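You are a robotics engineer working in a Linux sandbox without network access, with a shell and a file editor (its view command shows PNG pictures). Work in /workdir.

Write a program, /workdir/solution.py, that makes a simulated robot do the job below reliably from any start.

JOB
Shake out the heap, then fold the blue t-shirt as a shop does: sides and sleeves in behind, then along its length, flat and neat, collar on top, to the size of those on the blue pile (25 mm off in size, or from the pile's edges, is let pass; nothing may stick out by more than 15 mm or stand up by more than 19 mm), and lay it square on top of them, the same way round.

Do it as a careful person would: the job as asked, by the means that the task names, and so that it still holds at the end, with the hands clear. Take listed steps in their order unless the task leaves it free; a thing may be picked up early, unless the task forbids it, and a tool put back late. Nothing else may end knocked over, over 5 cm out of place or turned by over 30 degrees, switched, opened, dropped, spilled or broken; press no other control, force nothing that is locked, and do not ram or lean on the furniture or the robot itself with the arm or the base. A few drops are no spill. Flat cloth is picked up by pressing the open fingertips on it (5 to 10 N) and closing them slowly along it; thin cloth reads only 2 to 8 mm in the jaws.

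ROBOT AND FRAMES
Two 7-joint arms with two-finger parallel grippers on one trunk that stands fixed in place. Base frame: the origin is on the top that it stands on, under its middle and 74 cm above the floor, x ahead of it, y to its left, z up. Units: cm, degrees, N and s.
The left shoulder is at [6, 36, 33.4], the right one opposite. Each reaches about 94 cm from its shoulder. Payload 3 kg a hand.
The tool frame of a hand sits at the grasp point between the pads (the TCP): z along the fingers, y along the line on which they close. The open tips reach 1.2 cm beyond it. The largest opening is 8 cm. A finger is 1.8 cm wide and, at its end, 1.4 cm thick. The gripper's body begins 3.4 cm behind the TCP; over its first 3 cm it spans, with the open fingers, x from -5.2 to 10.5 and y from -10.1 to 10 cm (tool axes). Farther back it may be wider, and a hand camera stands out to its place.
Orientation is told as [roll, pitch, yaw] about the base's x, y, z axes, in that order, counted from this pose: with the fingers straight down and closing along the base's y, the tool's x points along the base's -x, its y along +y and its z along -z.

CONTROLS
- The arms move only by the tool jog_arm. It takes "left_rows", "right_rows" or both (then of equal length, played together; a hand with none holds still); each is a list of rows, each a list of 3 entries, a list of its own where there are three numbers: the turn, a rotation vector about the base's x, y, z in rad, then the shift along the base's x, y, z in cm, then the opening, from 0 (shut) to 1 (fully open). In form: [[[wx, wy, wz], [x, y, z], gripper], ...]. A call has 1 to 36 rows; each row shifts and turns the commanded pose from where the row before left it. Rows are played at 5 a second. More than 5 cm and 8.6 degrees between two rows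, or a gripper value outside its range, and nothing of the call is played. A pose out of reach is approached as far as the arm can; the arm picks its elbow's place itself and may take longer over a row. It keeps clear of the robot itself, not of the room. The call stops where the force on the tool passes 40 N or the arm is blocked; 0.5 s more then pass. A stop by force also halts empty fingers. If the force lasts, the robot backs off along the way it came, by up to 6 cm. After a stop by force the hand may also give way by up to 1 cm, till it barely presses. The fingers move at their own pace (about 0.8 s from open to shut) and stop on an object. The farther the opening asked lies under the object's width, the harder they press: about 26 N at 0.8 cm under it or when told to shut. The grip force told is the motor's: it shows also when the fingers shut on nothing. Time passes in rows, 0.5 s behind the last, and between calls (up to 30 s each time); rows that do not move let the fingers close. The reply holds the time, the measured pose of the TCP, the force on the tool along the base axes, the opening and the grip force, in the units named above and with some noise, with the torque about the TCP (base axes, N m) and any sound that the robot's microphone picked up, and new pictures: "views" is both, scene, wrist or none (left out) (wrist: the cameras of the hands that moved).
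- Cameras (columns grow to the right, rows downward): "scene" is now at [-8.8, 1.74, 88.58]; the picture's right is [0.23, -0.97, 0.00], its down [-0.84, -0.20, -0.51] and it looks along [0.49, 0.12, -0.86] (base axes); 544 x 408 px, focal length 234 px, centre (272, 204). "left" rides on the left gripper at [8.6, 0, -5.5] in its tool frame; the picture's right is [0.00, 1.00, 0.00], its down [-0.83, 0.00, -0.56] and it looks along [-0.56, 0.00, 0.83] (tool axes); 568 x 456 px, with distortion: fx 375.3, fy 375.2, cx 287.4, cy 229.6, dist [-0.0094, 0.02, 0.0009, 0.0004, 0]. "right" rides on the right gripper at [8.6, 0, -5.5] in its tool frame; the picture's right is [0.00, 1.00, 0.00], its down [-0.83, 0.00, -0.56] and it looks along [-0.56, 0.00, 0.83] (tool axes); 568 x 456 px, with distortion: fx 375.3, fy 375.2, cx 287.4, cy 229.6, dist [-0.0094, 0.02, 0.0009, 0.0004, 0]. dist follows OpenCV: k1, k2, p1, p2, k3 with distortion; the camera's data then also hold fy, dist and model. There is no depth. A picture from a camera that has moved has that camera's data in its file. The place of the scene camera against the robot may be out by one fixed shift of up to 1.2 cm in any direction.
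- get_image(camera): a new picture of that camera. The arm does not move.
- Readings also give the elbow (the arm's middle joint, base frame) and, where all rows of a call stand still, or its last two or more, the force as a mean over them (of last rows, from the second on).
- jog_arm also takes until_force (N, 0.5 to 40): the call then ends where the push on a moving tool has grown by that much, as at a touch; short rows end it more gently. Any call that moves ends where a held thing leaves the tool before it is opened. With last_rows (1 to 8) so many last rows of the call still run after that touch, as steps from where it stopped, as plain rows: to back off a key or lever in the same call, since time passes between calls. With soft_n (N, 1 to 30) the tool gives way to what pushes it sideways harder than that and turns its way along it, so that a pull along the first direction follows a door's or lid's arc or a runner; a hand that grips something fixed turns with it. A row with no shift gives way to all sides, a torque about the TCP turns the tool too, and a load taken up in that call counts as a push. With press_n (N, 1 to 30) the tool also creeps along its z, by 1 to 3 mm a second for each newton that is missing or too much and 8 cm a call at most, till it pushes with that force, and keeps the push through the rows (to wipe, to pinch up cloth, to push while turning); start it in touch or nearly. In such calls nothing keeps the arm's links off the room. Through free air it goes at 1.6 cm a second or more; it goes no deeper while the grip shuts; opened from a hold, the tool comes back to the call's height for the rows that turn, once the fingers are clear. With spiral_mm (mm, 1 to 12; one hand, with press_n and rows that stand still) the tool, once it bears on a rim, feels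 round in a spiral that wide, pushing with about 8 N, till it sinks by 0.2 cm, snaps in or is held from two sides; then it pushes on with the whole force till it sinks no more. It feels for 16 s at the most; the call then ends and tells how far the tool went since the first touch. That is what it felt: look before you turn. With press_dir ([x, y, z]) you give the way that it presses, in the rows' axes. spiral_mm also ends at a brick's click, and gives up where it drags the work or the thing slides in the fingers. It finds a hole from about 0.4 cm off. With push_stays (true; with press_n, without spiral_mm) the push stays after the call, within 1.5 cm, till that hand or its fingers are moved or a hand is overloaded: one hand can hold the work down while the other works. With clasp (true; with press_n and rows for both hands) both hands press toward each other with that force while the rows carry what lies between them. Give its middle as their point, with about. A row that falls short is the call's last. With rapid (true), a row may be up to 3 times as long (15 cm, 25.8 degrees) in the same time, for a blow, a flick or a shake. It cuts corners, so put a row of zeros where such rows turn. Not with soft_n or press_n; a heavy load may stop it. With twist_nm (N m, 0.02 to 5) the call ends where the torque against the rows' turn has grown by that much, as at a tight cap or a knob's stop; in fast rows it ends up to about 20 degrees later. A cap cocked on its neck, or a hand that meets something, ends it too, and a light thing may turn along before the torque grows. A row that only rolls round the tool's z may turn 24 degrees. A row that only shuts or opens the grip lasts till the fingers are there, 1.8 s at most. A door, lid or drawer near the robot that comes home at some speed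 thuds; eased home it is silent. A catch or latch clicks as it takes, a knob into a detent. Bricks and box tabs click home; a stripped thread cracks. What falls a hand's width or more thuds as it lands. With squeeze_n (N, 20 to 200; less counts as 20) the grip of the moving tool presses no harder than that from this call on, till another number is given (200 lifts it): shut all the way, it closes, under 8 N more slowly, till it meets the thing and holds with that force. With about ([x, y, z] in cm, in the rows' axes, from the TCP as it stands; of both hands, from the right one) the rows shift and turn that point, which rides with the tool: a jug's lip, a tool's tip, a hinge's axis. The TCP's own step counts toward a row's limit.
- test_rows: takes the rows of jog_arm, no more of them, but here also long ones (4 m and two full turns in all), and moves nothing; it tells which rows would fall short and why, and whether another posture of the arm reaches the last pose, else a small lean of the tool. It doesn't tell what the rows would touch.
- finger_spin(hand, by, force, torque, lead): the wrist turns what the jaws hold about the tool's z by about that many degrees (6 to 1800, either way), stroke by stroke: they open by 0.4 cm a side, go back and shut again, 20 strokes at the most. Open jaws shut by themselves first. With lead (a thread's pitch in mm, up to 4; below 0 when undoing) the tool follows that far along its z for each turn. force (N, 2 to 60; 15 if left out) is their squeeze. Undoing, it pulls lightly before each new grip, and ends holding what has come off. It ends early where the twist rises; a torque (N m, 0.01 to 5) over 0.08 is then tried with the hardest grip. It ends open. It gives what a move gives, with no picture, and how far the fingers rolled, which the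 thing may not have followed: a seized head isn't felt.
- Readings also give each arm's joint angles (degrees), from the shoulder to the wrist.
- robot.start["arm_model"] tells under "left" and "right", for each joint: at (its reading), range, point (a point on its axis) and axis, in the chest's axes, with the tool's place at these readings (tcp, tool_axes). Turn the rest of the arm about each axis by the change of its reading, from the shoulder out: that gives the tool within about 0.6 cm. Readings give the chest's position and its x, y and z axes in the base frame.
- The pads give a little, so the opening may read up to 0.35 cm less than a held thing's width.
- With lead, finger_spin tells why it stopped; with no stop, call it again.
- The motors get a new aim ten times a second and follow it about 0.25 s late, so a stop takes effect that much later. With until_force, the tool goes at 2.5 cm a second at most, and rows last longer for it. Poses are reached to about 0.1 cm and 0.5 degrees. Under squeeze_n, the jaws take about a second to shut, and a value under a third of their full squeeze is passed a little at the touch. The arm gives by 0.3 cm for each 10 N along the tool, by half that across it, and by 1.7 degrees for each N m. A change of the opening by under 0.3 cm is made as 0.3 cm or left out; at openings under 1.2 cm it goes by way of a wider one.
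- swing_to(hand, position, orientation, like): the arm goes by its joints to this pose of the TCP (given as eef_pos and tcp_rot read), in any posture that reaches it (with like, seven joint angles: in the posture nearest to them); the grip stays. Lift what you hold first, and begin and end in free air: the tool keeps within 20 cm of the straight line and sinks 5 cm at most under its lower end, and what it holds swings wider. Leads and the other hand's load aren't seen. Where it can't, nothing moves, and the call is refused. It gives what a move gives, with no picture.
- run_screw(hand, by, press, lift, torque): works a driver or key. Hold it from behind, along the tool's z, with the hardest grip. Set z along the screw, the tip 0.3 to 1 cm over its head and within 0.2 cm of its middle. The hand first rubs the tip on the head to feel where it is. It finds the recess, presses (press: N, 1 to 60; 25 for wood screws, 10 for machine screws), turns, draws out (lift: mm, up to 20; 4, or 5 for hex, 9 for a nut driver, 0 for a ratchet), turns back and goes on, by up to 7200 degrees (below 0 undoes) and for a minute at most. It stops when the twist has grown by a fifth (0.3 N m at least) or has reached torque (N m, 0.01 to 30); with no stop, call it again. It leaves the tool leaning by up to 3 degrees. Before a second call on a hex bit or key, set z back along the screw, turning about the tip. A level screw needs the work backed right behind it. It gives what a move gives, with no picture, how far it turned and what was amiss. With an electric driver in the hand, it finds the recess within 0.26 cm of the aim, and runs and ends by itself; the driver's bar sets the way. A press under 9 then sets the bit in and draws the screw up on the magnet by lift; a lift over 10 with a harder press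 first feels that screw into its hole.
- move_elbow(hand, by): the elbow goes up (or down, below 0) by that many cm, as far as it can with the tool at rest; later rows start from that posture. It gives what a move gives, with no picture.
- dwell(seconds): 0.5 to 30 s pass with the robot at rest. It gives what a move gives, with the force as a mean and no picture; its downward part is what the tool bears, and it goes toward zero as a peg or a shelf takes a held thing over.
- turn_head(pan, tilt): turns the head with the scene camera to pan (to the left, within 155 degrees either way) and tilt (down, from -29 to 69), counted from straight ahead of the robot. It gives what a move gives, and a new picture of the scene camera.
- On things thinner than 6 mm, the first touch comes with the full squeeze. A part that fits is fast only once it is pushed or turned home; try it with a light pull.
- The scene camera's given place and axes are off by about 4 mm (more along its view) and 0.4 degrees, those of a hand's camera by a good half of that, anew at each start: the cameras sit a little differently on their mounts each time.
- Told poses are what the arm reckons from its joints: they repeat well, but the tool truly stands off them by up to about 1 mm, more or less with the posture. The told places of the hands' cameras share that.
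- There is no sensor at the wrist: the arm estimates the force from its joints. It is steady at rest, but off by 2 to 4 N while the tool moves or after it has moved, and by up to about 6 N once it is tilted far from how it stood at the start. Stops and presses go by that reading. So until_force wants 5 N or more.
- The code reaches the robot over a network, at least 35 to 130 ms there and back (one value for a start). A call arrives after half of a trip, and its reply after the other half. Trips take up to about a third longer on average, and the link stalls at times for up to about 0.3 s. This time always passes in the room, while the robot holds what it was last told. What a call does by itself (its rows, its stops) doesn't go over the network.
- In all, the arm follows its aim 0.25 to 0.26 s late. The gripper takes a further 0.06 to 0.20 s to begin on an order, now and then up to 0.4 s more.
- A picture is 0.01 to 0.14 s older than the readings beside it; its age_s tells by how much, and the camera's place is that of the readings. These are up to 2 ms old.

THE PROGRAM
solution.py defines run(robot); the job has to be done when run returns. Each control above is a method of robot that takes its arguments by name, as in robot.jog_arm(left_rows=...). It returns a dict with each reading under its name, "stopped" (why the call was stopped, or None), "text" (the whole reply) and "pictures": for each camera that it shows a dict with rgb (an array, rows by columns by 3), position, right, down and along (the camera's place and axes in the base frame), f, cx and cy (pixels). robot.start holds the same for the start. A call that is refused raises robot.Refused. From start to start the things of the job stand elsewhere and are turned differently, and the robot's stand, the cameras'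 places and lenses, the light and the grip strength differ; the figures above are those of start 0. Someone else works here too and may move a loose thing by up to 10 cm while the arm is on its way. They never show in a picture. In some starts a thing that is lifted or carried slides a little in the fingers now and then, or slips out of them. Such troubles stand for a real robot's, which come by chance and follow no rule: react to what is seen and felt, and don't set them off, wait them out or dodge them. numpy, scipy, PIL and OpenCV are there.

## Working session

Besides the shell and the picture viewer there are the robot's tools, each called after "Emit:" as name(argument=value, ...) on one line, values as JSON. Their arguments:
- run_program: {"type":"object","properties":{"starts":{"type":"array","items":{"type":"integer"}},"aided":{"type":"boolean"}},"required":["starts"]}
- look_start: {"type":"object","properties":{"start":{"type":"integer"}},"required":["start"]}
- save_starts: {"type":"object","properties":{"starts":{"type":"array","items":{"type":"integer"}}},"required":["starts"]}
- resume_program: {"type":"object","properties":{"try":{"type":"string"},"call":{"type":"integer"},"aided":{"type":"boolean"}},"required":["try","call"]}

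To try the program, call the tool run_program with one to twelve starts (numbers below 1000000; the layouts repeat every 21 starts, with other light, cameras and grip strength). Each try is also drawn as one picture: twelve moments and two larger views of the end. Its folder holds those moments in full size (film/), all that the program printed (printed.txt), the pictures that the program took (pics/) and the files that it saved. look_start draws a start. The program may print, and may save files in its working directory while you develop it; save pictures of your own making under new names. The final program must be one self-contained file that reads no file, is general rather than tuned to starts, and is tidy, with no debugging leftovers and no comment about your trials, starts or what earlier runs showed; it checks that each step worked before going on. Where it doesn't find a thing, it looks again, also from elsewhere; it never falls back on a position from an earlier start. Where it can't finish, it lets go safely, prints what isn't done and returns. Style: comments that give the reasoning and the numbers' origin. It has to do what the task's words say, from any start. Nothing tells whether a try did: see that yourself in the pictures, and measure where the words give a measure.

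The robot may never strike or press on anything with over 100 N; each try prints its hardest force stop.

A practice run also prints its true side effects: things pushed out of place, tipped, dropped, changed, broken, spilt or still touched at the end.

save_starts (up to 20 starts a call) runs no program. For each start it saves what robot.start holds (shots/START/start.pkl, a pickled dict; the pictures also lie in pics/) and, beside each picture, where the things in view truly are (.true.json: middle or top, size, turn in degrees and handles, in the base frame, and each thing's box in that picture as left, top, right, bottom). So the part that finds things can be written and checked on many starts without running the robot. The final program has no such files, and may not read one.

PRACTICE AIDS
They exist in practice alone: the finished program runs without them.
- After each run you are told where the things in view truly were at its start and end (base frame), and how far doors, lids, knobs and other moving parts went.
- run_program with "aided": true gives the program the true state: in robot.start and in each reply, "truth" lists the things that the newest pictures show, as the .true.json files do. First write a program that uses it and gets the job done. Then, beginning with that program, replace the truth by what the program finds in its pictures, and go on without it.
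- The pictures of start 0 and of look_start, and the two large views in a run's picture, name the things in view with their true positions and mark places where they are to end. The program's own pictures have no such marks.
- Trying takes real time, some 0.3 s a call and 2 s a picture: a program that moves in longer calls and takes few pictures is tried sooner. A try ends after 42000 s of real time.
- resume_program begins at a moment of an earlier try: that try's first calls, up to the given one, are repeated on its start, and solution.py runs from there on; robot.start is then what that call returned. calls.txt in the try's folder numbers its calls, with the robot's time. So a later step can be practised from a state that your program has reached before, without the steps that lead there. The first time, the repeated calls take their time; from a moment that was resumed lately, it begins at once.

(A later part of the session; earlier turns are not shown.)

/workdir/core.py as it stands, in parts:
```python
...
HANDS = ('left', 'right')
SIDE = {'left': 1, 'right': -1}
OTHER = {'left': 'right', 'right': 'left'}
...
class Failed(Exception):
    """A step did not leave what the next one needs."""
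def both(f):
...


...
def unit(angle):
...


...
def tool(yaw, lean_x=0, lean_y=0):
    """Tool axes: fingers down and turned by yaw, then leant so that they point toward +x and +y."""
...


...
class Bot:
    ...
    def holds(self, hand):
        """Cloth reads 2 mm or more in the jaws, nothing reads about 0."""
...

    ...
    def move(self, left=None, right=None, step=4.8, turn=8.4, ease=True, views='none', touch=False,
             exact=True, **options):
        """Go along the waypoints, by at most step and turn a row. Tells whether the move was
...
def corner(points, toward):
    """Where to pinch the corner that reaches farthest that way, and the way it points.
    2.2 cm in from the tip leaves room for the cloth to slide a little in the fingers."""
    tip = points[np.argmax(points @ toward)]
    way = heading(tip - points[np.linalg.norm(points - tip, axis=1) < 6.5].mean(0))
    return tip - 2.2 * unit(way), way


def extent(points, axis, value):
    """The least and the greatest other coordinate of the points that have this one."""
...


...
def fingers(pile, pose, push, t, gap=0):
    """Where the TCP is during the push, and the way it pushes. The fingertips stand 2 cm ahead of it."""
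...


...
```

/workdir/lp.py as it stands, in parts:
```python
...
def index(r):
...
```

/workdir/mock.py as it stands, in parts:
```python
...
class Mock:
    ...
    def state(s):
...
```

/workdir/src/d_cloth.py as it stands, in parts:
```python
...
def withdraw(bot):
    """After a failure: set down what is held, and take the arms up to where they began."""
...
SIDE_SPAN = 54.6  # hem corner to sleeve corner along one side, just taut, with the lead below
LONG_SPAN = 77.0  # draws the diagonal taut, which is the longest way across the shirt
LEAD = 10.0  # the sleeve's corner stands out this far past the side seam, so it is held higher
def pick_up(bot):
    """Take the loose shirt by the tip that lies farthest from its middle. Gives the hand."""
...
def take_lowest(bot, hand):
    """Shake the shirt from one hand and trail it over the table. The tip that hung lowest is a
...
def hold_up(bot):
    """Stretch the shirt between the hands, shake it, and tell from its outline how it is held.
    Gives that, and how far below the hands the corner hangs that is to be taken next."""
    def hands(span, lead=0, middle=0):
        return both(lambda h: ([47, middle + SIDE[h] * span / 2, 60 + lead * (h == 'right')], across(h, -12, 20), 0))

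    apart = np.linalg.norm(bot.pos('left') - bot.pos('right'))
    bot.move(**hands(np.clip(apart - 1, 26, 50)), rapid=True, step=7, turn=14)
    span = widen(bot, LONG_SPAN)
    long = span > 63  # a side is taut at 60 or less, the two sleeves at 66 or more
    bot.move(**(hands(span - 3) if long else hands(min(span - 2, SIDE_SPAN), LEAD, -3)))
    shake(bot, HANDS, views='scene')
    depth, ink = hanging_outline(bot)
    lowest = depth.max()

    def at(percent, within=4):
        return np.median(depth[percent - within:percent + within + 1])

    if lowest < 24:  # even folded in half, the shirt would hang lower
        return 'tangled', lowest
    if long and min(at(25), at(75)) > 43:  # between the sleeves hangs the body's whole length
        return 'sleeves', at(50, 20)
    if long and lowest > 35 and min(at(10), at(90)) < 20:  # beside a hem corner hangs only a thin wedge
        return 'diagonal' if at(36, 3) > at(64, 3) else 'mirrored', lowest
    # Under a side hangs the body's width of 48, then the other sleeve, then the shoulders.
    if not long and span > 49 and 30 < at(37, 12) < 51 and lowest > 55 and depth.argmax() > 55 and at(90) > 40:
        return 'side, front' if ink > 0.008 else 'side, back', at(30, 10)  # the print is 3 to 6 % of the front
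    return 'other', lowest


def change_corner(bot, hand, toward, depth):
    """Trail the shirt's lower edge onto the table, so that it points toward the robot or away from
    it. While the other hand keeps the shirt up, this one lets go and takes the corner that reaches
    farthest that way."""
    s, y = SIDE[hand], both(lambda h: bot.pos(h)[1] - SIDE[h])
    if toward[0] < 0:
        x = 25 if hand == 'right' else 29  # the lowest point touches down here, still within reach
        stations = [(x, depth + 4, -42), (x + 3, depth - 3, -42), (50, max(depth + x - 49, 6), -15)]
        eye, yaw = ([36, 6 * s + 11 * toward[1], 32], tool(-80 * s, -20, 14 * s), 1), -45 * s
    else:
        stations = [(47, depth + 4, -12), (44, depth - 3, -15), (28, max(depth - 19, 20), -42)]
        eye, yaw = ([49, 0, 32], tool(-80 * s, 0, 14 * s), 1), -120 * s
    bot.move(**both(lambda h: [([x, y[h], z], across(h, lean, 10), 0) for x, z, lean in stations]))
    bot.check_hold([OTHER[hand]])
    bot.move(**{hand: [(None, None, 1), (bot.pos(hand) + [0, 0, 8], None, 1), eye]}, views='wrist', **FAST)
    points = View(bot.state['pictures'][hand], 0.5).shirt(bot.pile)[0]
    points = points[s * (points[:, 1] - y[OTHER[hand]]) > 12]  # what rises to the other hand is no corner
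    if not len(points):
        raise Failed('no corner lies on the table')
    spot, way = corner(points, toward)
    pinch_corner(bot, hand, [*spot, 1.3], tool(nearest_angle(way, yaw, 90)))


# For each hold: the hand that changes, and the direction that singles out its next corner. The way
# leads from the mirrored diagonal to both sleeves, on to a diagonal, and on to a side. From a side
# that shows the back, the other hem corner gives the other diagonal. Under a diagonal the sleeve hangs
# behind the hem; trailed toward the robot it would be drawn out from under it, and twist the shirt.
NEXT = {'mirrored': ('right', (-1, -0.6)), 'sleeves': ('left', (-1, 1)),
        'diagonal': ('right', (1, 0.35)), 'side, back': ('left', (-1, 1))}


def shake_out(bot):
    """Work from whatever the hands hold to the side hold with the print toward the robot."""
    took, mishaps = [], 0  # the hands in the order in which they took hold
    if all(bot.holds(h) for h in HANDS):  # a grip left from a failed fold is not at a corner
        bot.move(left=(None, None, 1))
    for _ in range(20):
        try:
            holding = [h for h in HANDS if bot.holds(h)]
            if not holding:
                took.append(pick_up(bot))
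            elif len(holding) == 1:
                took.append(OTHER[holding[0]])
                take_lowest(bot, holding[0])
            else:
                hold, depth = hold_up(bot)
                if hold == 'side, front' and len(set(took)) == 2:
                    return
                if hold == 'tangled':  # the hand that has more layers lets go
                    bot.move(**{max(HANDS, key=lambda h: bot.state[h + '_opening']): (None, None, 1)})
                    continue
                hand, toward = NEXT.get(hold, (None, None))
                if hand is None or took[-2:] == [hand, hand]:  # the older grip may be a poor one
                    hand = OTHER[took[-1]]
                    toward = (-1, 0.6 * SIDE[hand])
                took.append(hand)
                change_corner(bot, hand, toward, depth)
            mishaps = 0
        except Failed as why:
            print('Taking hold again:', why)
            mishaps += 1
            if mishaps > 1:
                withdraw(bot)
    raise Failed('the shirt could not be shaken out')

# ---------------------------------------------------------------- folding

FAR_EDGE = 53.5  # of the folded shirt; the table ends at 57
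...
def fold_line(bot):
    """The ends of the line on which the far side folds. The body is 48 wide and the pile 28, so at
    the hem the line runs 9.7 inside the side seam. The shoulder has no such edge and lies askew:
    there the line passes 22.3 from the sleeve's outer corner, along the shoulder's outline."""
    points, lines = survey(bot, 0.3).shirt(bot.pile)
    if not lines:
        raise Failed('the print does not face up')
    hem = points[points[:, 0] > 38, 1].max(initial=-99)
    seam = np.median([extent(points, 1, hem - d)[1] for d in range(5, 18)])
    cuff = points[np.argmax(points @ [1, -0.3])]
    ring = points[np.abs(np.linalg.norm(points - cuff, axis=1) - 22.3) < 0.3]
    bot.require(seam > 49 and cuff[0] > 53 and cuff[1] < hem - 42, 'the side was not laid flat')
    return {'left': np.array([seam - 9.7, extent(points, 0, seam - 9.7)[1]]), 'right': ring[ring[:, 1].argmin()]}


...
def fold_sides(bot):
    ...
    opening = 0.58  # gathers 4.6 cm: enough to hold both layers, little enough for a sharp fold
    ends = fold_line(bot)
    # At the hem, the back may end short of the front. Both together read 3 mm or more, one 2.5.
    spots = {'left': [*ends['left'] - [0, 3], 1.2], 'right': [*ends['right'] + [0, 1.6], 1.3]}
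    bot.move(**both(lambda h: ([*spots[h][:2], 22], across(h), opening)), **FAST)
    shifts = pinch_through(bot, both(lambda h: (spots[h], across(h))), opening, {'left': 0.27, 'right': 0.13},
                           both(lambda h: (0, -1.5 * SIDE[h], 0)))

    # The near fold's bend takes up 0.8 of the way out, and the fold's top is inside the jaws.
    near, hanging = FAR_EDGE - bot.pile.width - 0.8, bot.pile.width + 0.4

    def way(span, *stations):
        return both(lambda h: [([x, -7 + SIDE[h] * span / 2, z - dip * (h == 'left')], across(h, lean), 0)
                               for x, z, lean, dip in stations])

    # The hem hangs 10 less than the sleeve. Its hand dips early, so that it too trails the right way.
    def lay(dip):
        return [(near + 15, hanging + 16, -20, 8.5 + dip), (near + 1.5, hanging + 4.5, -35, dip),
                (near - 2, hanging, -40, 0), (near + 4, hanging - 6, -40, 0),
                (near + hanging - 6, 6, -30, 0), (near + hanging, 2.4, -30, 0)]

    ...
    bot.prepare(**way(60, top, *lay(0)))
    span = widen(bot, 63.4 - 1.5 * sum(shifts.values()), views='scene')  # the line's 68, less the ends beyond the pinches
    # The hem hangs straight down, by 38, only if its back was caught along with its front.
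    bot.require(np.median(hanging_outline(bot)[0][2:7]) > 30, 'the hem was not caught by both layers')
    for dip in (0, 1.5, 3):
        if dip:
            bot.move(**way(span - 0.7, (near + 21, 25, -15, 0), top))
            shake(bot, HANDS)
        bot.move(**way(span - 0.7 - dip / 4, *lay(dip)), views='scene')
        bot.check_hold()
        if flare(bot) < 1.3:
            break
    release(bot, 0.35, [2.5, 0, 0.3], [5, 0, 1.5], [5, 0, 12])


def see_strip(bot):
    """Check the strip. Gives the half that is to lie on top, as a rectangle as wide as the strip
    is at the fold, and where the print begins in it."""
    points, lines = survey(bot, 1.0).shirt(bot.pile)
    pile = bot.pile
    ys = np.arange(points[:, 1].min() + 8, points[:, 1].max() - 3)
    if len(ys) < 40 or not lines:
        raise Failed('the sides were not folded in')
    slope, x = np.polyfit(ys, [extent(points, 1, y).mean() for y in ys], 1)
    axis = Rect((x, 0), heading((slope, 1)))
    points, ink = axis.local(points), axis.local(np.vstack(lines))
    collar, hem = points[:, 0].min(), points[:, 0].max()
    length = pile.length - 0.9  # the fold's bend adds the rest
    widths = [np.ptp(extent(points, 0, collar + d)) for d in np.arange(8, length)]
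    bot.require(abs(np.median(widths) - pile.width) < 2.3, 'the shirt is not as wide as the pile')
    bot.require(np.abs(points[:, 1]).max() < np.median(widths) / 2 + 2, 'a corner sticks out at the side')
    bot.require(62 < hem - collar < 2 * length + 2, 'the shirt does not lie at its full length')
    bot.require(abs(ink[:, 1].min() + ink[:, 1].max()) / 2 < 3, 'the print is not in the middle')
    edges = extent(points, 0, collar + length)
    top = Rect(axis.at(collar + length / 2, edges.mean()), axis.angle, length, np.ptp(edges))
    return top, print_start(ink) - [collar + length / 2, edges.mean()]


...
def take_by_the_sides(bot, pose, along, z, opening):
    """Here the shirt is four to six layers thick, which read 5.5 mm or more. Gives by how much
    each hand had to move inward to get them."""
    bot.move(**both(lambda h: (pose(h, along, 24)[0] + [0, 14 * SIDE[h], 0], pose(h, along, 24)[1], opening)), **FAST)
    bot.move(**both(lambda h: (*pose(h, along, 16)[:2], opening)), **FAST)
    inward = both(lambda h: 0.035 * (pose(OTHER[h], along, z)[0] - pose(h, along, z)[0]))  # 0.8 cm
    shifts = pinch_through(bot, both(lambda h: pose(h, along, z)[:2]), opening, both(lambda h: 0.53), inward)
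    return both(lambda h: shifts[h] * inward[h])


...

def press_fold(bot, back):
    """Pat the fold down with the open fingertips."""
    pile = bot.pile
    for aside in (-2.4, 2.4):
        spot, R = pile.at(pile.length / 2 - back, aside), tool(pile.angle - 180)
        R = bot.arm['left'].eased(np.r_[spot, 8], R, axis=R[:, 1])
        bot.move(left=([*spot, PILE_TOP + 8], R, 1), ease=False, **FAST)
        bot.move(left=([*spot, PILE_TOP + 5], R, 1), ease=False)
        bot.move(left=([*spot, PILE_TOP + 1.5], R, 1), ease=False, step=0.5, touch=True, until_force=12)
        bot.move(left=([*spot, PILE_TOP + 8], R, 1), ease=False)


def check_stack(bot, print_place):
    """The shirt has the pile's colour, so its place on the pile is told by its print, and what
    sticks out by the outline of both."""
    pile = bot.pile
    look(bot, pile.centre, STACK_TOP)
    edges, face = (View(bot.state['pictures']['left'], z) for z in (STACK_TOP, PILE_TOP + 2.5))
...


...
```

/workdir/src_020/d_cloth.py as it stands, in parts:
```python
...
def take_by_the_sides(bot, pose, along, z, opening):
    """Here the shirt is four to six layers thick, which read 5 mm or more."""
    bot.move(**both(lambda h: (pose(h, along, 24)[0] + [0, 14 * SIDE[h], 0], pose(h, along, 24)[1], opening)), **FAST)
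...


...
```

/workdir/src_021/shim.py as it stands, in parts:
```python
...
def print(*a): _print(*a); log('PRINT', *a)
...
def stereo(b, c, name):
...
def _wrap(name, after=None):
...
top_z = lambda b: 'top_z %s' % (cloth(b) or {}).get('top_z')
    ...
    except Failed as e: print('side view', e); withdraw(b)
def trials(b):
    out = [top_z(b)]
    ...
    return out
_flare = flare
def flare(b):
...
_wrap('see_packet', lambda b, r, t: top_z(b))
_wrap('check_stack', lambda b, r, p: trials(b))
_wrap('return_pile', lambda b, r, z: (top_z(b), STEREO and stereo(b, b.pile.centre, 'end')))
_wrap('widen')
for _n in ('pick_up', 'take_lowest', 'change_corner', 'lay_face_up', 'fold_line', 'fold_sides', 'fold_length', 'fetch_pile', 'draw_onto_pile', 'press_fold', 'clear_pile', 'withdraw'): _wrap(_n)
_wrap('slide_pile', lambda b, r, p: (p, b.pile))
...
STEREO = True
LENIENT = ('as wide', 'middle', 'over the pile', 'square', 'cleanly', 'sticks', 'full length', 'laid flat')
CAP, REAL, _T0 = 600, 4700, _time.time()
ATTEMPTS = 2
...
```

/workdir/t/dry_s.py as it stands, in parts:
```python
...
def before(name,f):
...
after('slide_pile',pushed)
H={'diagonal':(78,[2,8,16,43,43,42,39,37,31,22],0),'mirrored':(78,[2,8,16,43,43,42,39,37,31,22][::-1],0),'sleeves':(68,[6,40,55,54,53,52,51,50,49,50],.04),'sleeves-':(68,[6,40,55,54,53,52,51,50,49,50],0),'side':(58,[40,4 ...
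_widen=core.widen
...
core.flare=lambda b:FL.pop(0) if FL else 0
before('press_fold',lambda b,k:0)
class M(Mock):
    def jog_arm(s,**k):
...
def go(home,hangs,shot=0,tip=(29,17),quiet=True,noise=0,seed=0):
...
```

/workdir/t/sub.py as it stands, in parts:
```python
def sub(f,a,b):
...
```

```bash
cd /workdir/t; cat sub.py; python3 - <<'E'
from sub import sub
sub('b','''    2.2 cm in from the tip leaves room for the cloth to slide a little in the fingers."""''','''    3 cm in from the tip leaves room for the cloth to slide a little in the fingers."""''')
sub('b','tip - 2.2 * unit(way)','tip - 3 * unit(way)')
sub('d','LONG_SPAN = 77.0','LONG_SPAN = 74.0')
sub('d',"long = span > 63  # a side is taut at 60 or less, the two sleeves at 66 or more","long = span > 62  # a side is taut at 60 or less, the two sleeves at 65 or more")
sub('d','''    if long and min(at(25), at(75)) > 43:  # between the sleeves hangs the body's whole length
        return 'sleeves', at(50, 20)
    if long and lowest > 35 and min(at(10), at(90)) < 20:  # beside a hem corner hangs only a thin wedge
        return 'diagonal' if at(36, 3) > at(64, 3) else 'mirrored', lowest
''','''    edge = depth[depth > 0.7 * lowest]
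    if long and lowest > 37 and len(edge) > 42:
        # Between the sleeves hangs the hem, level. Under a diagonal, the edge rises about 8 cm
        # toward the hand that has the sleeve.
        left, middle, right = (np.median(third) for third in np.array_split(edge, 3))
        if abs(left - right) > 3.5:
            return 'diagonal' if left > right else 'mirrored', lowest
        if lowest > 44 and len(edge) > 58:
            return 'sleeves', middle
''')
sub('d',"eye, yaw = ([49, 0, 32], tool(-80 * s, 0, 14 * s), 1), -120 * s","eye, yaw = ([49, 10 + 10 * s, 32], tool(-80 * s, 0, 14 * s), 1), -120 * s")
s=open('../src/d_cloth.py').read()
a=s.index("# For each hold: the hand that changes"); b=s.index("# ---------------------------------------------------------------- folding")
s=s[:a]+'''# For each hold: the hand that changes, and the direction that singles out its next corner. The way
# leads from either diagonal to both sleeves, on to the last diagonal, and on to a side. A hem corner
# that was pinched on its back would later be laid down folded over. Only under the sleeves or a side
# is it known which face of it comes to lie on top, so the left hand takes its last grip from there.
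# Under a diagonal the sleeve hangs behind the hem, and so is trailed away from the robot.
NEXT = {'mirrored': ('right', (-1, -0.6)), 'diagonal': ('left', (1, 0.35)), 'sleeves': ('left', (-1, 1)),
        'last diagonal': ('right', (1, 0.35)), 'side, back': ('left', (1, 1))}


def shake_out(bot):
    """Work from whatever the hands hold to the side hold with the print toward the robot."""
    took, mishaps = [], 0  # the hands in the order in which they took hold
    source = {}  # for each hand, the hold from which it took its corner
    if all(bot.holds(h) for h in HANDS):  # a grip left from a failed fold is not at a corner
        bot.move(left=(None, None, 1))
    for _ in range(24):
        try:
            holding = [h for h in HANDS if bot.holds(h)]
            source = {h: source.get(h) for h in holding}
            if not holding:
                took.append(pick_up(bot))
            elif len(holding) == 1:
                took.append(OTHER[holding[0]])
                take_lowest(bot, holding[0])
            else:
                hold, depth = hold_up(bot)
                if hold == 'side, front' and len(set(took)) == 2:
                    return
                if hold == 'tangled':  # the hand that has more layers lets go
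                    bot.move(**{max(HANDS, key=lambda h: bot.state[h + '_opening']): (None, None, 1)})
                    continue
                if hold == 'diagonal' and source['left'] in ('sleeves', 'side, back'):
                    hold = 'last diagonal'
                hand, toward = NEXT.get(hold, (None, None))
                if hand is None or took[-3:] == [hand] * 3:  # the older grip may be a poor one
                    hand, hold = OTHER[took[-1]], 'other'
                    toward = (-1, 0.6 * SIDE[hand])
                took.append(hand)
                change_corner(bot, hand, toward, depth)
                source[hand] = hold
            mishaps = 0
        except Failed as why:
            print('Taking hold again:', why)
            mishaps += 1
            if mishaps > 1:
                withdraw(bot)
    raise Failed('the shirt could not be shaken out')


'''+s[b:]
a=s.index("def press_fold"); b=s.index("def check_stack")
s=s[:a]+s[b:]
open('../src/d_cloth.py','w').write(s)
sub('d','''The body is 48 wide and the pile 28, so at
    the hem the line runs 9.7 inside the side seam. The shoulder''','''The body is 48 wide and the pile 27.5, so at
    the hem the line runs 10.8 inside the side seam, with the bend. The shoulder''')
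sub('d',"np.array([seam - 9.7, extent(points, 0, seam - 9.7)[1]])","np.array([seam - 10.8, extent(points, 0, seam - 10.8)[1]])")
sub('d','''    # The near fold's bend takes up 0.8 of the way out, and the fold's top is inside the jaws.
    near, hanging = FAR_EDGE - bot.pile.width - 0.8, bot.pile.width + 0.4''','''    # The bends of the two folds take up about 2 cm of what hangs.
    near, hanging = FAR_EDGE - bot.pile.width - 2.1, bot.pile.width + 1.7''')
sub('d',"(near + 1.5, hanging + 4.5, -35, dip),","(near + 1.5, hanging + 4.5, -35, 0),")
sub('d',"way(span - 0.7 - dip / 4, *lay(dip))","way(span - 0.7, *lay(dip))")
sub('d',"length = pile.length - 0.9  # the fold's bend adds the rest","length = pile.length + 0.3  # the fold's bend takes up the rest")
sub('d',"both(lambda h: 0.53), inward","both(lambda h: 0.47), inward")
sub('d',"which read 5.5 mm or more","which read 5 mm or more")
s=open('../src/shim.py').read()
a=s.index("def trials(b)"); b=s.index("_flare = flare")
s=s[:a]+s[b:]
s=s.replace("_wrap('check_stack', lambda b, r, p: trials(b))","_wrap('check_stack', lambda b, r, p: (top_z(b), STEREO and stereo(b, b.pile.centre + [0, 5], 'stack')))").replace("'press_fold', ","").replace("CAP, REAL, _T0 = 600, 4700","CAP, REAL, _T0 = 900, 7000")
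open('../src/shim.py','w').write(s)
s=open('dry_s.py').read().replace("before('press_fold',lambda b,k:0)\n","")
s=s.replace("'sleeves':(68,[6,40,55,54,53,52,51,50,49,50],.04),'sleeves-':(68,[6,40,55,54,53,52,51,50,49,50],0)","'sleeves':(68,[6,11,50,50,50,49,49,48,48,5],.04),'sleeves-':(68,[6,11,50,50,50,49,49,48,48,5],0)")
open('dry_s.py','w').write(s)
E
cd ..; ./mk src/shim.py; cd t; python3 -c "
from dry_s import *
go(((35.1,51.9),1.7),['diagonal','sleeves','diagonal','side'],noise=0.4)
go(((35.1,51.9),1.7),['diagonal','sleeves-','diagonal','side-','diagonal','side'],noise=0.4)" 2>&1 | grep -v push
```

```text
def sub(f,a,b):
    f='/workdir/src/'+{'a':'a_robot.py','b':'b_see.py','c':'c_pile.py','d':'d_cloth.py'}.get(f,f)
    s=open(f).read(); assert s.count(a)==1,(f,a,s.count(a)); open(f,'w').write(s.replace(a,b))
  7 t=14 pick_up right 
 45 t=111 fold_line {'left': array([46.2, 22.8]), 'right': array([ 34.8, -34.8])} 
 49 t=118 pinch_through {'left': 0, 'right': 0} [0.6, 0.6]
 56 t=134 see_strip (Rect(39.9 -24.1 a=89.6 35.5x26.5), array([ 1.8, -0.1])) ('top_z None', None)
 61 t=144 pinch_through {'left': 0, 'right': 0} [0.6, 0.6]
fold_length    t=146 left [28. -5.  3.] q [ 58  28  -7 143 -58 -10 -70] min x 16 min y -8 q4 144 Q6 
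fold_length    t=148 left [28. -4. 12.] q [ 10  12  43 153 -36   4 -93] min x 17 min y 8 q4 153 Q6 
 68 t=156 see_packet Rect(40.2 -1.7 a=90.0 0.0x26.8) top_z None
 90 t=204 see_packet Rect(40.2 -1.7 a=90.0 0.0x26.8) top_z None
 96 t=215 pinch_through {'left': 0, 'right': 0} [0.6, 0.6]
105 t=230 check_stack  ('top_z None', None)
125 t=271 return_pile  ('top_z None', None)
The shirt lies folded on the pile.
  home ((35.1, 51.9), 1.7) end Rect(33.9 51.6 a=1.3 35.2x27.5) t=271 cpu=14
  7 t=14 pick_up right 
 62 t=154 fold_line {'left': array([46.2, 22.8]), 'right': array([ 34.8, -34.8])} 
 66 t=161 pinch_through {'left': 0, 'right': 0} [0.6, 0.6]
 73 t=177 see_strip (Rect(39.9 -24.1 a=89.6 35.5x26.5), array([ 1.8, -0.1])) ('top_z None', None)
 79 t=188 pinch_through {'left': 0, 'right': 0} [0.6, 0.6]
fold_length    t=190 left [28. -5.  3.] q [  53   26    7  149   -2  -11 -119] min x 12 min y -9 q4 149 Q6 
fold_length    t=192 left [28. -4. 12.] q [  36    8   24  155    0    2 -121] min x 14 min y 8 q4 155 Q6 
 86 t=201 see_packet Rect(40.2 -1.7 a=90.0 0.0x26.8) top_z None
106 t=245 see_packet Rect(40.2 -1.7 a=90.0 0.0x26.8) top_z None
112 t=256 pinch_through {'left': 0, 'right': 0} [0.6, 0.6]
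121 t=271 check_stack  ('top_z None', None)
141 t=312 return_pile  ('top_z None', None)
The shirt lies folded on the pile.
  home ((35.1, 51.9), 1.7) end Rect(33.9 51.6 a=1.3 35.2x27.5) t=312 cpu=15
```

```bash
cd /workdir; cp -r src src_022
```

```text
(no output)
```

Emit:
run_program(starts=[22,23,25,26,28,29,30,31,32,36,37,39], aided=true)

```text
start 22: the program ran to its end; ended at 295 s after 87 calls; force stops 0; side effects: open day tee is still touched; picture: runs/022_start22/film.png
truly, at the start (base frame, cm): blue t-shirt middle [39.2, 9.2, 4.4], its own corners (two of the hem, then the upper outer ends) [[40.1, -0.2, 0.4], [37.4, 10.2, 0.2], [51.8, 1.1, 1.2], [33.3, 2.3, 0.1]], the middle of its top edge [42.4, 20.1, 0.5], 12% lying open
truly, at the end (base frame, cm): blue t-shirt middle [48.2, -1.5, 50.6], its own corners (two of the hem, then the upper outer ends) [[46.6, 34.1, 59.8], [47.7, 7.6, 33.8], [46.5, -34.7, 58.4], [51.8, 14.2, 26.9]], the middle of its top edge [48.4, -21.4, 35.3], 14% lying open
  7 t=18 pick_up right 
CAP

start 23: the program ran to its end; ended at 420 s after 153 calls; force stops 1, the hardest at 40 N; side effects: none; picture: runs/022_start23/film.png
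truly, at the start (base frame, cm): blue t-shirt middle [43.8, 10.8, 4.4], its own corners (two of the hem, then the upper outer ends) [[42.9, 20.2, 0.4], [45.6, 9.8, 0.2], [31.2, 18.9, 1.2], [49.7, 17.7, 0.1]], the middle of its top edge [40.6, -0.1, 0.5], 12% lying open
truly, at the end (base frame, cm): blue t-shirt middle [37.8, 57.2, 5.7], its own corners (two of the hem, then the upper outer ends) [[23.6, 51.4, 5.5], [21.2, 70.0, 6.1], [32.6, 56.1, 5.2], [27.7, 60.7, 5.5]], the middle of its top edge [20.5, 58.7, 4.9], 31% lying open; folded blue t-shirt middle [35.3, 57.6, 3.7], turned 92.0 degrees; shirt board middle [36.5, 56.4, 0.4], turned 99.0 degrees
  7 t=16 pick_up right 
 44 t=134 fold_line {'left': array([44.2, 21.2]), 'right': array([ 37.5, -34.5])} 
 49 t=153 pinch_through {'left': 0, 'right': 0} [0.36, 0.32]
flare 2.5
flare 3.25
flare 2.5
FLAW a corner sticks out at the side
 62 t=191 see_strip (Rect(40.4 -23.3 a=91.2 35.7x27.0), array([ 1.8, -0.6])) ('top_z 2.8', None)
 67 t=208 pinch_through {'left': 0, 'right': 0} [0.81, 0.65]
FLAW the shirt did not fold cleanly along its length
 74 t=229 see_packet Rect(39.7 -2.0 a=90.0 0.0x29.4) top_z 4.6
FLAW the shirt did not fold cleanly along its length
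 94 t=288 see_packet Rect(39.8 -2.3 a=90.0 0.0x29.4) top_z 4.6
101 t=304 pinch_through {'left': 0, 'right': 0} [0.79, 0.83]
FLAW the shirt sticks out over the pile
110 t=321 check_stack  ('top_z 7.9', None)
A push went wrong: stopped in row 16 (left hand): the force on the tool passed its limit at 40 N (the readings are from after the stop); the commanded pose is now the measured one
153 t=420 return_pile  ('top_z 7.9', None)
The shirt lies folded on the pile.

start 25: the program ran to its end; ended at 396 s after 146 calls; force stops 1, the hardest at 40 N; side effects: none; picture: runs/022_start25/film.png
truly, at the start (base frame, cm): blue t-shirt middle [43.8, 10.8, 4.4], its own corners (two of the hem, then the upper outer ends) [[42.9, 20.2, 0.4], [45.6, 9.8, 0.2], [31.2, 18.9, 1.2], [49.7, 17.7, 0.1]], the middle of its top edge [40.6, -0.1, 0.5], 12% lying open
truly, at the end (base frame, cm): blue t-shirt middle [34.5, 57.7, 5.9], its own corners (two of the hem, then the upper outer ends) [[21.2, 59.1, 5.7], [20.8, 73.9, 4.1], [27.8, 62.4, 6.0], [24.5, 64.0, 5.4]], the middle of its top edge [18.0, 57.0, 4.9], 29% lying open; folded blue t-shirt middle [31.4, 57.7, 3.7], turned 85.0 degrees; folded blue t-shirt middle [31.0, 58.0, 1.7], turned 82.0 degrees; shirt board middle [29.8, 57.3, 0.4], turned 90.0 degrees
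  7 t=16 pick_up right 
 47 t=137 fold_line {'left': array([45. , 26.8]), 'right': array([ 38.2, -36. ])} 
 52 t=147 pinch_through {'left': 0, 'right': 0} [0.41, 0.36]
flare 3.25
flare 3.25
flare 3.25
FLAW a corner sticks out at the side
 65 t=185 see_strip (Rect(39.7 -22.7 a=90.8 35.8x26.5), array([ 0.6, -1.7])) ('top_z 2.6', None)
 70 t=201 pinch_through {'left': 0, 'right': 0} [0.67, 0.53]
 77 t=216 see_packet Rect(39.1 -2.2 a=91.3 0.0x27.9) top_z 4.2
A push went wrong: stopped in row 27 (left hand): the force on the tool passed its limit at 40 N (the readings are from after the stop); the commanded pose is now the measured one
107 t=292 see_packet Rect(39.1 -2.1 a=90.7 0.0x27.8) top_z 4.2
112 t=304 pinch_through {'left': 0, 'right': 0} [0.7, 0.72]
120 t=325 check_stack  ('top_z 8.6', None)
146 t=396 return_pile  ('top_z 8.7', None)
The shirt lies folded on the pile.

start 26: the program ran to its end; ended at 399 s after 144 calls; force stops 0; side effects: none; picture: runs/022_start26/film.png
truly, at the start (base frame, cm): blue t-shirt middle [43.8, 10.8, 4.4], its own corners (two of the hem, then the upper outer ends) [[42.9, 20.2, 0.4], [45.6, 9.8, 0.2], [31.2, 18.9, 1.2], [49.7, 17.7, 0.1]], the middle of its top edge [40.6, -0.1, 0.5], 12% lying open
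truly, at the end (base frame, cm): blue t-shirt middle [35.4, 59.0, 5.8], its own corners (two of the hem, then the upper outer ends) [[20.8, 57.8, 5.7], [20.5, 71.4, 5.8], [29.1, 61.5, 5.2], [27.8, 63.3, 6.1]], the middle of its top edge [18.2, 59.0, 4.9], 29% lying open; folded blue t-shirt middle [33.8, 59.2, 3.7], turned 84.0 degrees; folded blue t-shirt middle [33.4, 59.3, 1.7], turned 81.0 degrees; shirt board middle [32.0, 57.6, 0.4], turned 88.0 degrees
  7 t=17 pick_up right 
 44 t=135 fold_line {'left': array([43.2, 21.5]), 'right': array([ 39.2, -32.2])} 
 48 t=148 pinch_through {'left': 0, 'right': 0} [0.34, 0.34]
flare 3.0
flare 1.25
 59 t=178 see_strip (Rect(41.1 -22.2 a=90.8 35.3x26.3), array([ 1.8, -1.9])) ('top_z 2.7', None)
 64 t=190 pinch_through {'left': 0, 'right': 0} [0.78, 0.51]
 71 t=208 see_packet Rect(40.8 -1.5 a=90.0 0.0x28.5) top_z 4.1
 97 t=276 see_packet Rect(40.9 -1.4 a=89.4 0.0x28.5) top_z 4.1
103 t=294 pinch_through {'left': 0, 'right': 0} [0.68, 0.75]
111 t=310 check_stack  ('top_z 8.6', None)
144 t=399 return_pile  ('top_z 8.5', None)
The shirt lies folded on the pile.

start 28: the program ran to its end; ended at 354 s after 130 calls; force stops 0; side effects: none; picture: runs/022_start28/film.png
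truly, at the start (base frame, cm): blue t-shirt middle [43.8, 10.8, 4.4], its own corners (two of the hem, then the upper outer ends) [[42.9, 20.2, 0.4], [45.6, 9.8, 0.2], [31.2, 18.9, 1.2], [49.7, 17.7, 0.1]], the middle of its top edge [40.6, -0.1, 0.5], 12% lying open
truly, at the end (base frame, cm): blue t-shirt middle [36.4, 57.3, 5.7], its own corners (two of the hem, then the upper outer ends) [[22.0, 54.3, 6.1], [25.7, 72.3, 5.1], [27.8, 61.5, 5.3], [27.9, 62.6, 6.1]], the middle of its top edge [19.6, 50.6, 5.3], 32% lying open; folded blue t-shirt middle [34.0, 57.4, 3.7], turned 92.0 degrees; folded blue t-shirt middle [33.4, 56.9, 1.7], turned 89.0 degrees; shirt board middle [32.4, 56.4, 0.4], turned 99.0 degrees
  7 t=16 pick_up right 
 44 t=134 fold_line {'left': array([44.7, 21.2]), 'right': array([ 36.8, -33.5])} 
 49 t=146 pinch_through {'left': 0, 'right': 0} [0.41, 0.55]
flare 1.25
FLAW the print is not in the middle
 56 t=163 see_strip (Rect(40.8 -21.7 a=91.7 35.6x28.5), array([ 1.7, -4.6])) ('top_z 4.3', None)
 61 t=175 pinch_through {'left': 0, 'right': 0} [0.78, 0.64]
FLAW the shirt did not fold cleanly along its length
 69 t=195 see_packet Rect(40.5 -0.9 a=89.4 0.0x30.3) top_z 4.2
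FLAW the shirt did not fold cleanly along its length
 89 t=253 see_packet Rect(40.4 -0.9 a=89.4 0.0x30.2) top_z 4.2
 95 t=267 pinch_through {'left': 0, 'right': 0} [0.74, 0.81]
FLAW the shirt sticks out over the pile
103 t=288 check_stack  ('top_z 9.3', None)
130 t=354 return_pile  ('top_z 9.4', None)
The shirt lies folded on the pile.

start 29: the program ran to its end; ended at 279 s after 89 calls; force stops 1, the hardest at 50 N; side effects: open day tee is still touched; picture: runs/022_start29/film.png
truly, at the start (base frame, cm): blue t-shirt middle [43.8, 10.8, 4.4], its own corners (two of the hem, then the upper outer ends) [[42.9, 20.2, 0.4], [45.6, 9.8, 0.2], [31.2, 18.9, 1.2], [49.7, 17.7, 0.1]], the middle of its top edge [40.6, -0.1, 0.5], 12% lying open
truly, at the end (base frame, cm): blue t-shirt middle [47.9, 5.6, 51.9], its own corners (two of the hem, then the upper outer ends) [[47.4, 29.9, 19.0], [45.2, 26.6, 57.8], [46.5, -27.0, 59.3], [47.8, 26.0, 58.5]], the middle of its top edge [47.0, -6.2, 46.9], 12% lying open
  7 t=18 pick_up right 
CAP

start 30: the program ran to its end; ended at 334 s after 121 calls; force stops 0; side effects: none; picture: runs/022_start30/film.png
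truly, at the start (base frame, cm): blue t-shirt middle [39.2, 9.2, 4.4], its own corners (two of the hem, then the upper outer ends) [[40.1, -0.2, 0.4], [37.4, 10.2, 0.2], [51.8, 1.1, 1.2], [33.3, 2.3, 0.1]], the middle of its top edge [42.4, 20.1, 0.5], 12% lying open
truly, at the end (base frame, cm): blue t-shirt middle [34.6, 60.8, 5.7], its own corners (two of the hem, then the upper outer ends) [[21.1, 52.8, 5.7], [18.5, 66.5, 5.7], [28.9, 59.4, 5.4], [25.1, 62.8, 6.1]], the middle of its top edge [18.0, 57.6, 4.9], 30% lying open; folded blue t-shirt middle [32.8, 61.4, 3.7], turned 99.0 degrees; folded blue t-shirt middle [32.6, 60.1, 1.7], turned 96.0 degrees; shirt board middle [32.7, 59.8, 0.4], turned 104.0 degrees
  7 t=18 pick_up right 
 35 t=107 fold_line {'left': array([47.5, 20.8]), 'right': array([ 36.2, -33.8])} 
 40 t=126 pinch_through {'left': 0, 'right': 0} [0.33, 0.44]
flare 1.0
 47 t=146 see_strip (Rect(40.8 -23.2 a=90.1 35.6x27.5), array([ 1. , -1.5])) ('top_z 3.3', None)
 52 t=158 pinch_through {'left': 0, 'right': 0} [0.74, 0.7]
FLAW the shirt did not fold cleanly along its length
 60 t=182 see_packet Rect(40.4 -2.6 a=89.4 0.0x28.8) top_z 4.7
FLAW the shirt did not fold cleanly along its length
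 80 t=239 see_packet Rect(40.4 -2.6 a=89.4 0.0x28.8) top_z 4.7
 85 t=256 pinch_through {'left': 0, 'right': 0} [0.81, 0.7]
FLAW the shirt sticks out over the pile
 95 t=275 check_stack  ('top_z 8.0', None)
121 t=334 return_pile  ('top_z 8.0', None)
The shirt lies folded on the pile.

start 31: the program ran to its end; ended at 267 s after 82 calls; force stops 0; side effects: open day tee is still touched; picture: runs/022_start31/film.png
truly, at the start (base frame, cm): blue t-shirt middle [43.8, 10.8, 4.4], its own corners (two of the hem, then the upper outer ends) [[42.9, 20.2, 0.4], [45.6, 9.8, 0.2], [31.2, 18.9, 1.2], [49.7, 17.7, 0.1]], the middle of its top edge [40.6, -0.1, 0.5], 12% lying open
truly, at the end (base frame, cm): blue t-shirt middle [48.7, -0.7, 58.1], its own corners (two of the hem, then the upper outer ends) [[49.5, 17.8, 26.1], [45.6, 15.2, 54.5], [43.0, -22.4, 66.9], [48.5, 18.8, 58.5]], the middle of its top edge [53.8, -10.8, 59.1], 13% lying open
  7 t=22 pick_up right 
CAP

start 32: the program ran to its end; ended at 432 s after 156 calls; force stops 0; side effects: none; picture: runs/022_start32/film.png
truly, at the start (base frame, cm): blue t-shirt middle [43.8, 10.8, 4.4], its own corners (two of the hem, then the upper outer ends) [[42.9, 20.2, 0.4], [45.6, 9.8, 0.2], [31.2, 18.9, 1.2], [49.7, 17.7, 0.1]], the middle of its top edge [40.6, -0.1, 0.5], 12% lying open
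truly, at the end (base frame, cm): blue t-shirt middle [34.7, 62.1, 5.9], its own corners (two of the hem, then the upper outer ends) [[22.1, 61.8, 5.3], [21.5, 72.9, 5.7], [29.3, 59.8, 6.2], [27.0, 67.4, 5.8]], the middle of its top edge [17.2, 65.7, 4.9], 30% lying open; folded blue t-shirt middle [32.7, 62.4, 3.7], turned 80.0 degrees; folded blue t-shirt middle [32.3, 62.1, 1.7], turned 78.0 degrees; shirt board middle [34.1, 60.9, 0.4], turned 88.0 degrees
  7 t=16 pick_up right 
 44 t=141 fold_line {'left': array([44.2, 22.8]), 'right': array([ 39., -34.])} 
 48 t=152 pinch_through {'left': 0, 'right': 0} [0.38, 0.33]
flare 0.75
 56 t=171 see_strip (Rect(40.9 -23.2 a=89.6 35.0x26.5), array([ 1.2, -0.9])) ('top_z 2.4', None)
 61 t=183 pinch_through {'left': 0, 'right': 0} [0.78, 0.66]
 68 t=201 see_packet Rect(41.3 -2.4 a=89.3 0.0x27.6) top_z 4.0
 98 t=281 see_packet Rect(41.3 -2.5 a=88.7 0.0x27.6) top_z 4.0
104 t=299 pinch_through {'left': 0, 'right': 0} [0.76, 0.87]
112 t=316 check_stack  ('top_z 8.6', None)
156 t=432 return_pile  ('top_z 8.6', None)
The shirt lies folded on the pile.

start 36: the program ran to its end; ended at 378 s after 135 calls; force stops 0; side effects: none; picture: runs/022_start36/film.png
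truly, at the start (base frame, cm): blue t-shirt middle [43.8, 10.8, 4.4], its own corners (two of the hem, then the upper outer ends) [[42.9, 20.2, 0.4], [45.6, 9.8, 0.2], [31.2, 18.9, 1.2], [49.7, 17.7, 0.1]], the middle of its top edge [40.6, -0.1, 0.5], 12% lying open
truly, at the end (base frame, cm): blue t-shirt middle [35.9, 58.0, 5.8], its own corners (two of the hem, then the upper outer ends) [[22.1, 53.2, 6.0], [20.4, 64.8, 5.7], [29.7, 52.4, 5.9], [29.1, 62.1, 6.0]], the middle of its top edge [18.7, 53.3, 4.9], 29% lying open; folded blue t-shirt middle [33.9, 57.6, 3.7], turned 100.0 degrees; folded blue t-shirt middle [33.3, 56.4, 1.7], turned 98.0 degrees
  7 t=17 pick_up right 
 44 t=144 fold_line {'left': array([44.7, 23.8]), 'right': array([ 37.2, -33.5])} 
 48 t=158 pinch_through {'left': 0, 'right': 0} [0.36, 0.36]
flare 0.25
 56 t=177 see_strip (Rect(39.9 -23.1 a=90.2 35.9x26.8), array([ 1.3, -0.7])) ('top_z 2.3', None)
 61 t=193 pinch_through {'left': 0, 'right': 0} [0.84, 0.69]
 68 t=209 see_packet Rect(39.5 -1.9 a=89.3 0.0x28.0) top_z 4.0
 88 t=261 see_packet Rect(39.5 -1.9 a=89.3 0.0x27.9) top_z 4.0
 94 t=279 pinch_through {'left': 0, 'right': 0} [0.81, 0.84]
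102 t=295 check_stack  ('top_z 7.9', None)
135 t=378 return_pile  ('top_z 7.9', None)
The shirt lies folded on the pile.

start 37: the program ran to its end; ended at 456 s after 166 calls; force stops 1, the hardest at 50 N; side effects: none; picture: runs/022_start37/film.png
truly, at the start (base frame, cm): blue t-shirt middle [43.8, 10.8, 4.4], its own corners (two of the hem, then the upper outer ends) [[42.9, 20.2, 0.4], [45.6, 9.8, 0.2], [31.2, 18.9, 1.2], [49.7, 17.7, 0.1]], the middle of its top edge [40.6, -0.1, 0.5], 12% lying open
truly, at the end (base frame, cm): blue t-shirt middle [39.1, 62.9, 5.9], its own corners (two of the hem, then the upper outer ends) [[23.7, 63.0, 5.2], [32.1, 76.9, 0.2], [32.3, 64.6, 5.9], [28.1, 71.0, 6.1]], the middle of its top edge [22.0, 57.7, 5.7], 29% lying open; folded blue t-shirt middle [35.2, 62.6, 3.7], turned 94.0 degrees; folded blue t-shirt middle [34.8, 61.8, 1.7], turned 91.0 degrees; shirt board middle [34.2, 60.7, 0.4], turned 99.0 degrees
  7 t=19 pick_up right 
 45 t=135 fold_line {'left': array([45. , 25.5]), 'right': array([ 36.5, -34.5])} 
 50 t=145 pinch_through {'left': 0, 'right': 0} [0.34, 0.53]
flare 3.75
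flare 4.75
flare 4.75
FLAW a corner sticks out at the side
 63 t=182 see_strip (Rect(39.7 -21.8 a=91.9 35.7x26.8), array([ 0.1, -2.2])) ('top_z 3.0', None)
 72 t=208 pinch_through {'left': 1, 'right': 0} [0.84, 0.63]
FLAW the shirt did not fold cleanly along its length
 79 t=229 see_packet Rect(37.9 0.0 a=88.8 0.0x29.7) top_z 4.4
FLAW the shirt did not fold cleanly along its length
105 t=300 see_packet Rect(37.9 0.0 a=88.8 0.0x29.6) top_z 4.4
118 t=340 pinch_through {'left': 0, 'right': 2} [0.72, 0.7]
FLAW the shirt sticks out over the pile
FLAW the shirt is not square on the pile
127 t=360 check_stack  ('top_z 8.3', None)
166 t=456 return_pile  ('top_z 8.1', None)
The shirt lies folded on the pile.

start 39: the program ran to its end; ended at 375 s after 132 calls; force stops 0; side effects: none; picture: runs/022_start39/film.png
truly, at the start (base frame, cm): blue t-shirt middle [39.2, 9.2, 4.4], its own corners (two of the hem, then the upper outer ends) [[40.1, -0.2, 0.4], [37.4, 10.2, 0.2], [51.8, 1.1, 1.2], [33.3, 2.3, 0.1]], the middle of its top edge [42.4, 20.1, 0.5], 12% lying open
truly, at the end (base frame, cm): blue t-shirt middle [36.3, 52.1, 5.7], its own corners (two of the hem, then the upper outer ends) [[22.0, 49.4, 5.5], [21.6, 61.2, 5.7], [30.2, 49.4, 5.3], [26.6, 55.7, 5.8]], the middle of its top edge [18.3, 51.8, 4.9], 30% lying open; folded blue t-shirt middle [34.2, 52.7, 1.7], turned 85.0 degrees; shirt board middle [33.0, 50.9, 0.4], turned 93.0 degrees
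  7 t=22 pick_up right 
 35 t=117 fold_line {'left': array([46.5, 20.2]), 'right': array([ 36. , -34.2])} 
 40 t=128 pinch_through {'left': 0, 'right': 0} [0.29, 0.3]
flare 1.25
 47 t=146 see_strip (Rect(40.4 -21.8 a=90.6 35.5x25.5), array([ 2.5, -0.9])) ('top_z 2.6', None)
 52 t=162 pinch_through {'left': 0, 'right': 0} [0.65, 0.51]
 59 t=184 see_packet Rect(40.3 -1.4 a=90.6 0.0x27.6) top_z 4.6
 85 t=253 see_packet Rect(40.3 -1.1 a=90.7 0.0x27.7) top_z 4.6
 91 t=271 pinch_through {'left': 0, 'right': 0} [0.82, 0.8]
FLAW the shirt sticks out over the pile
 99 t=287 check_stack  ('top_z 8.2', None)
132 t=375 return_pile  ('top_z 8.2', None)
The shirt lies folded on the pile.
```

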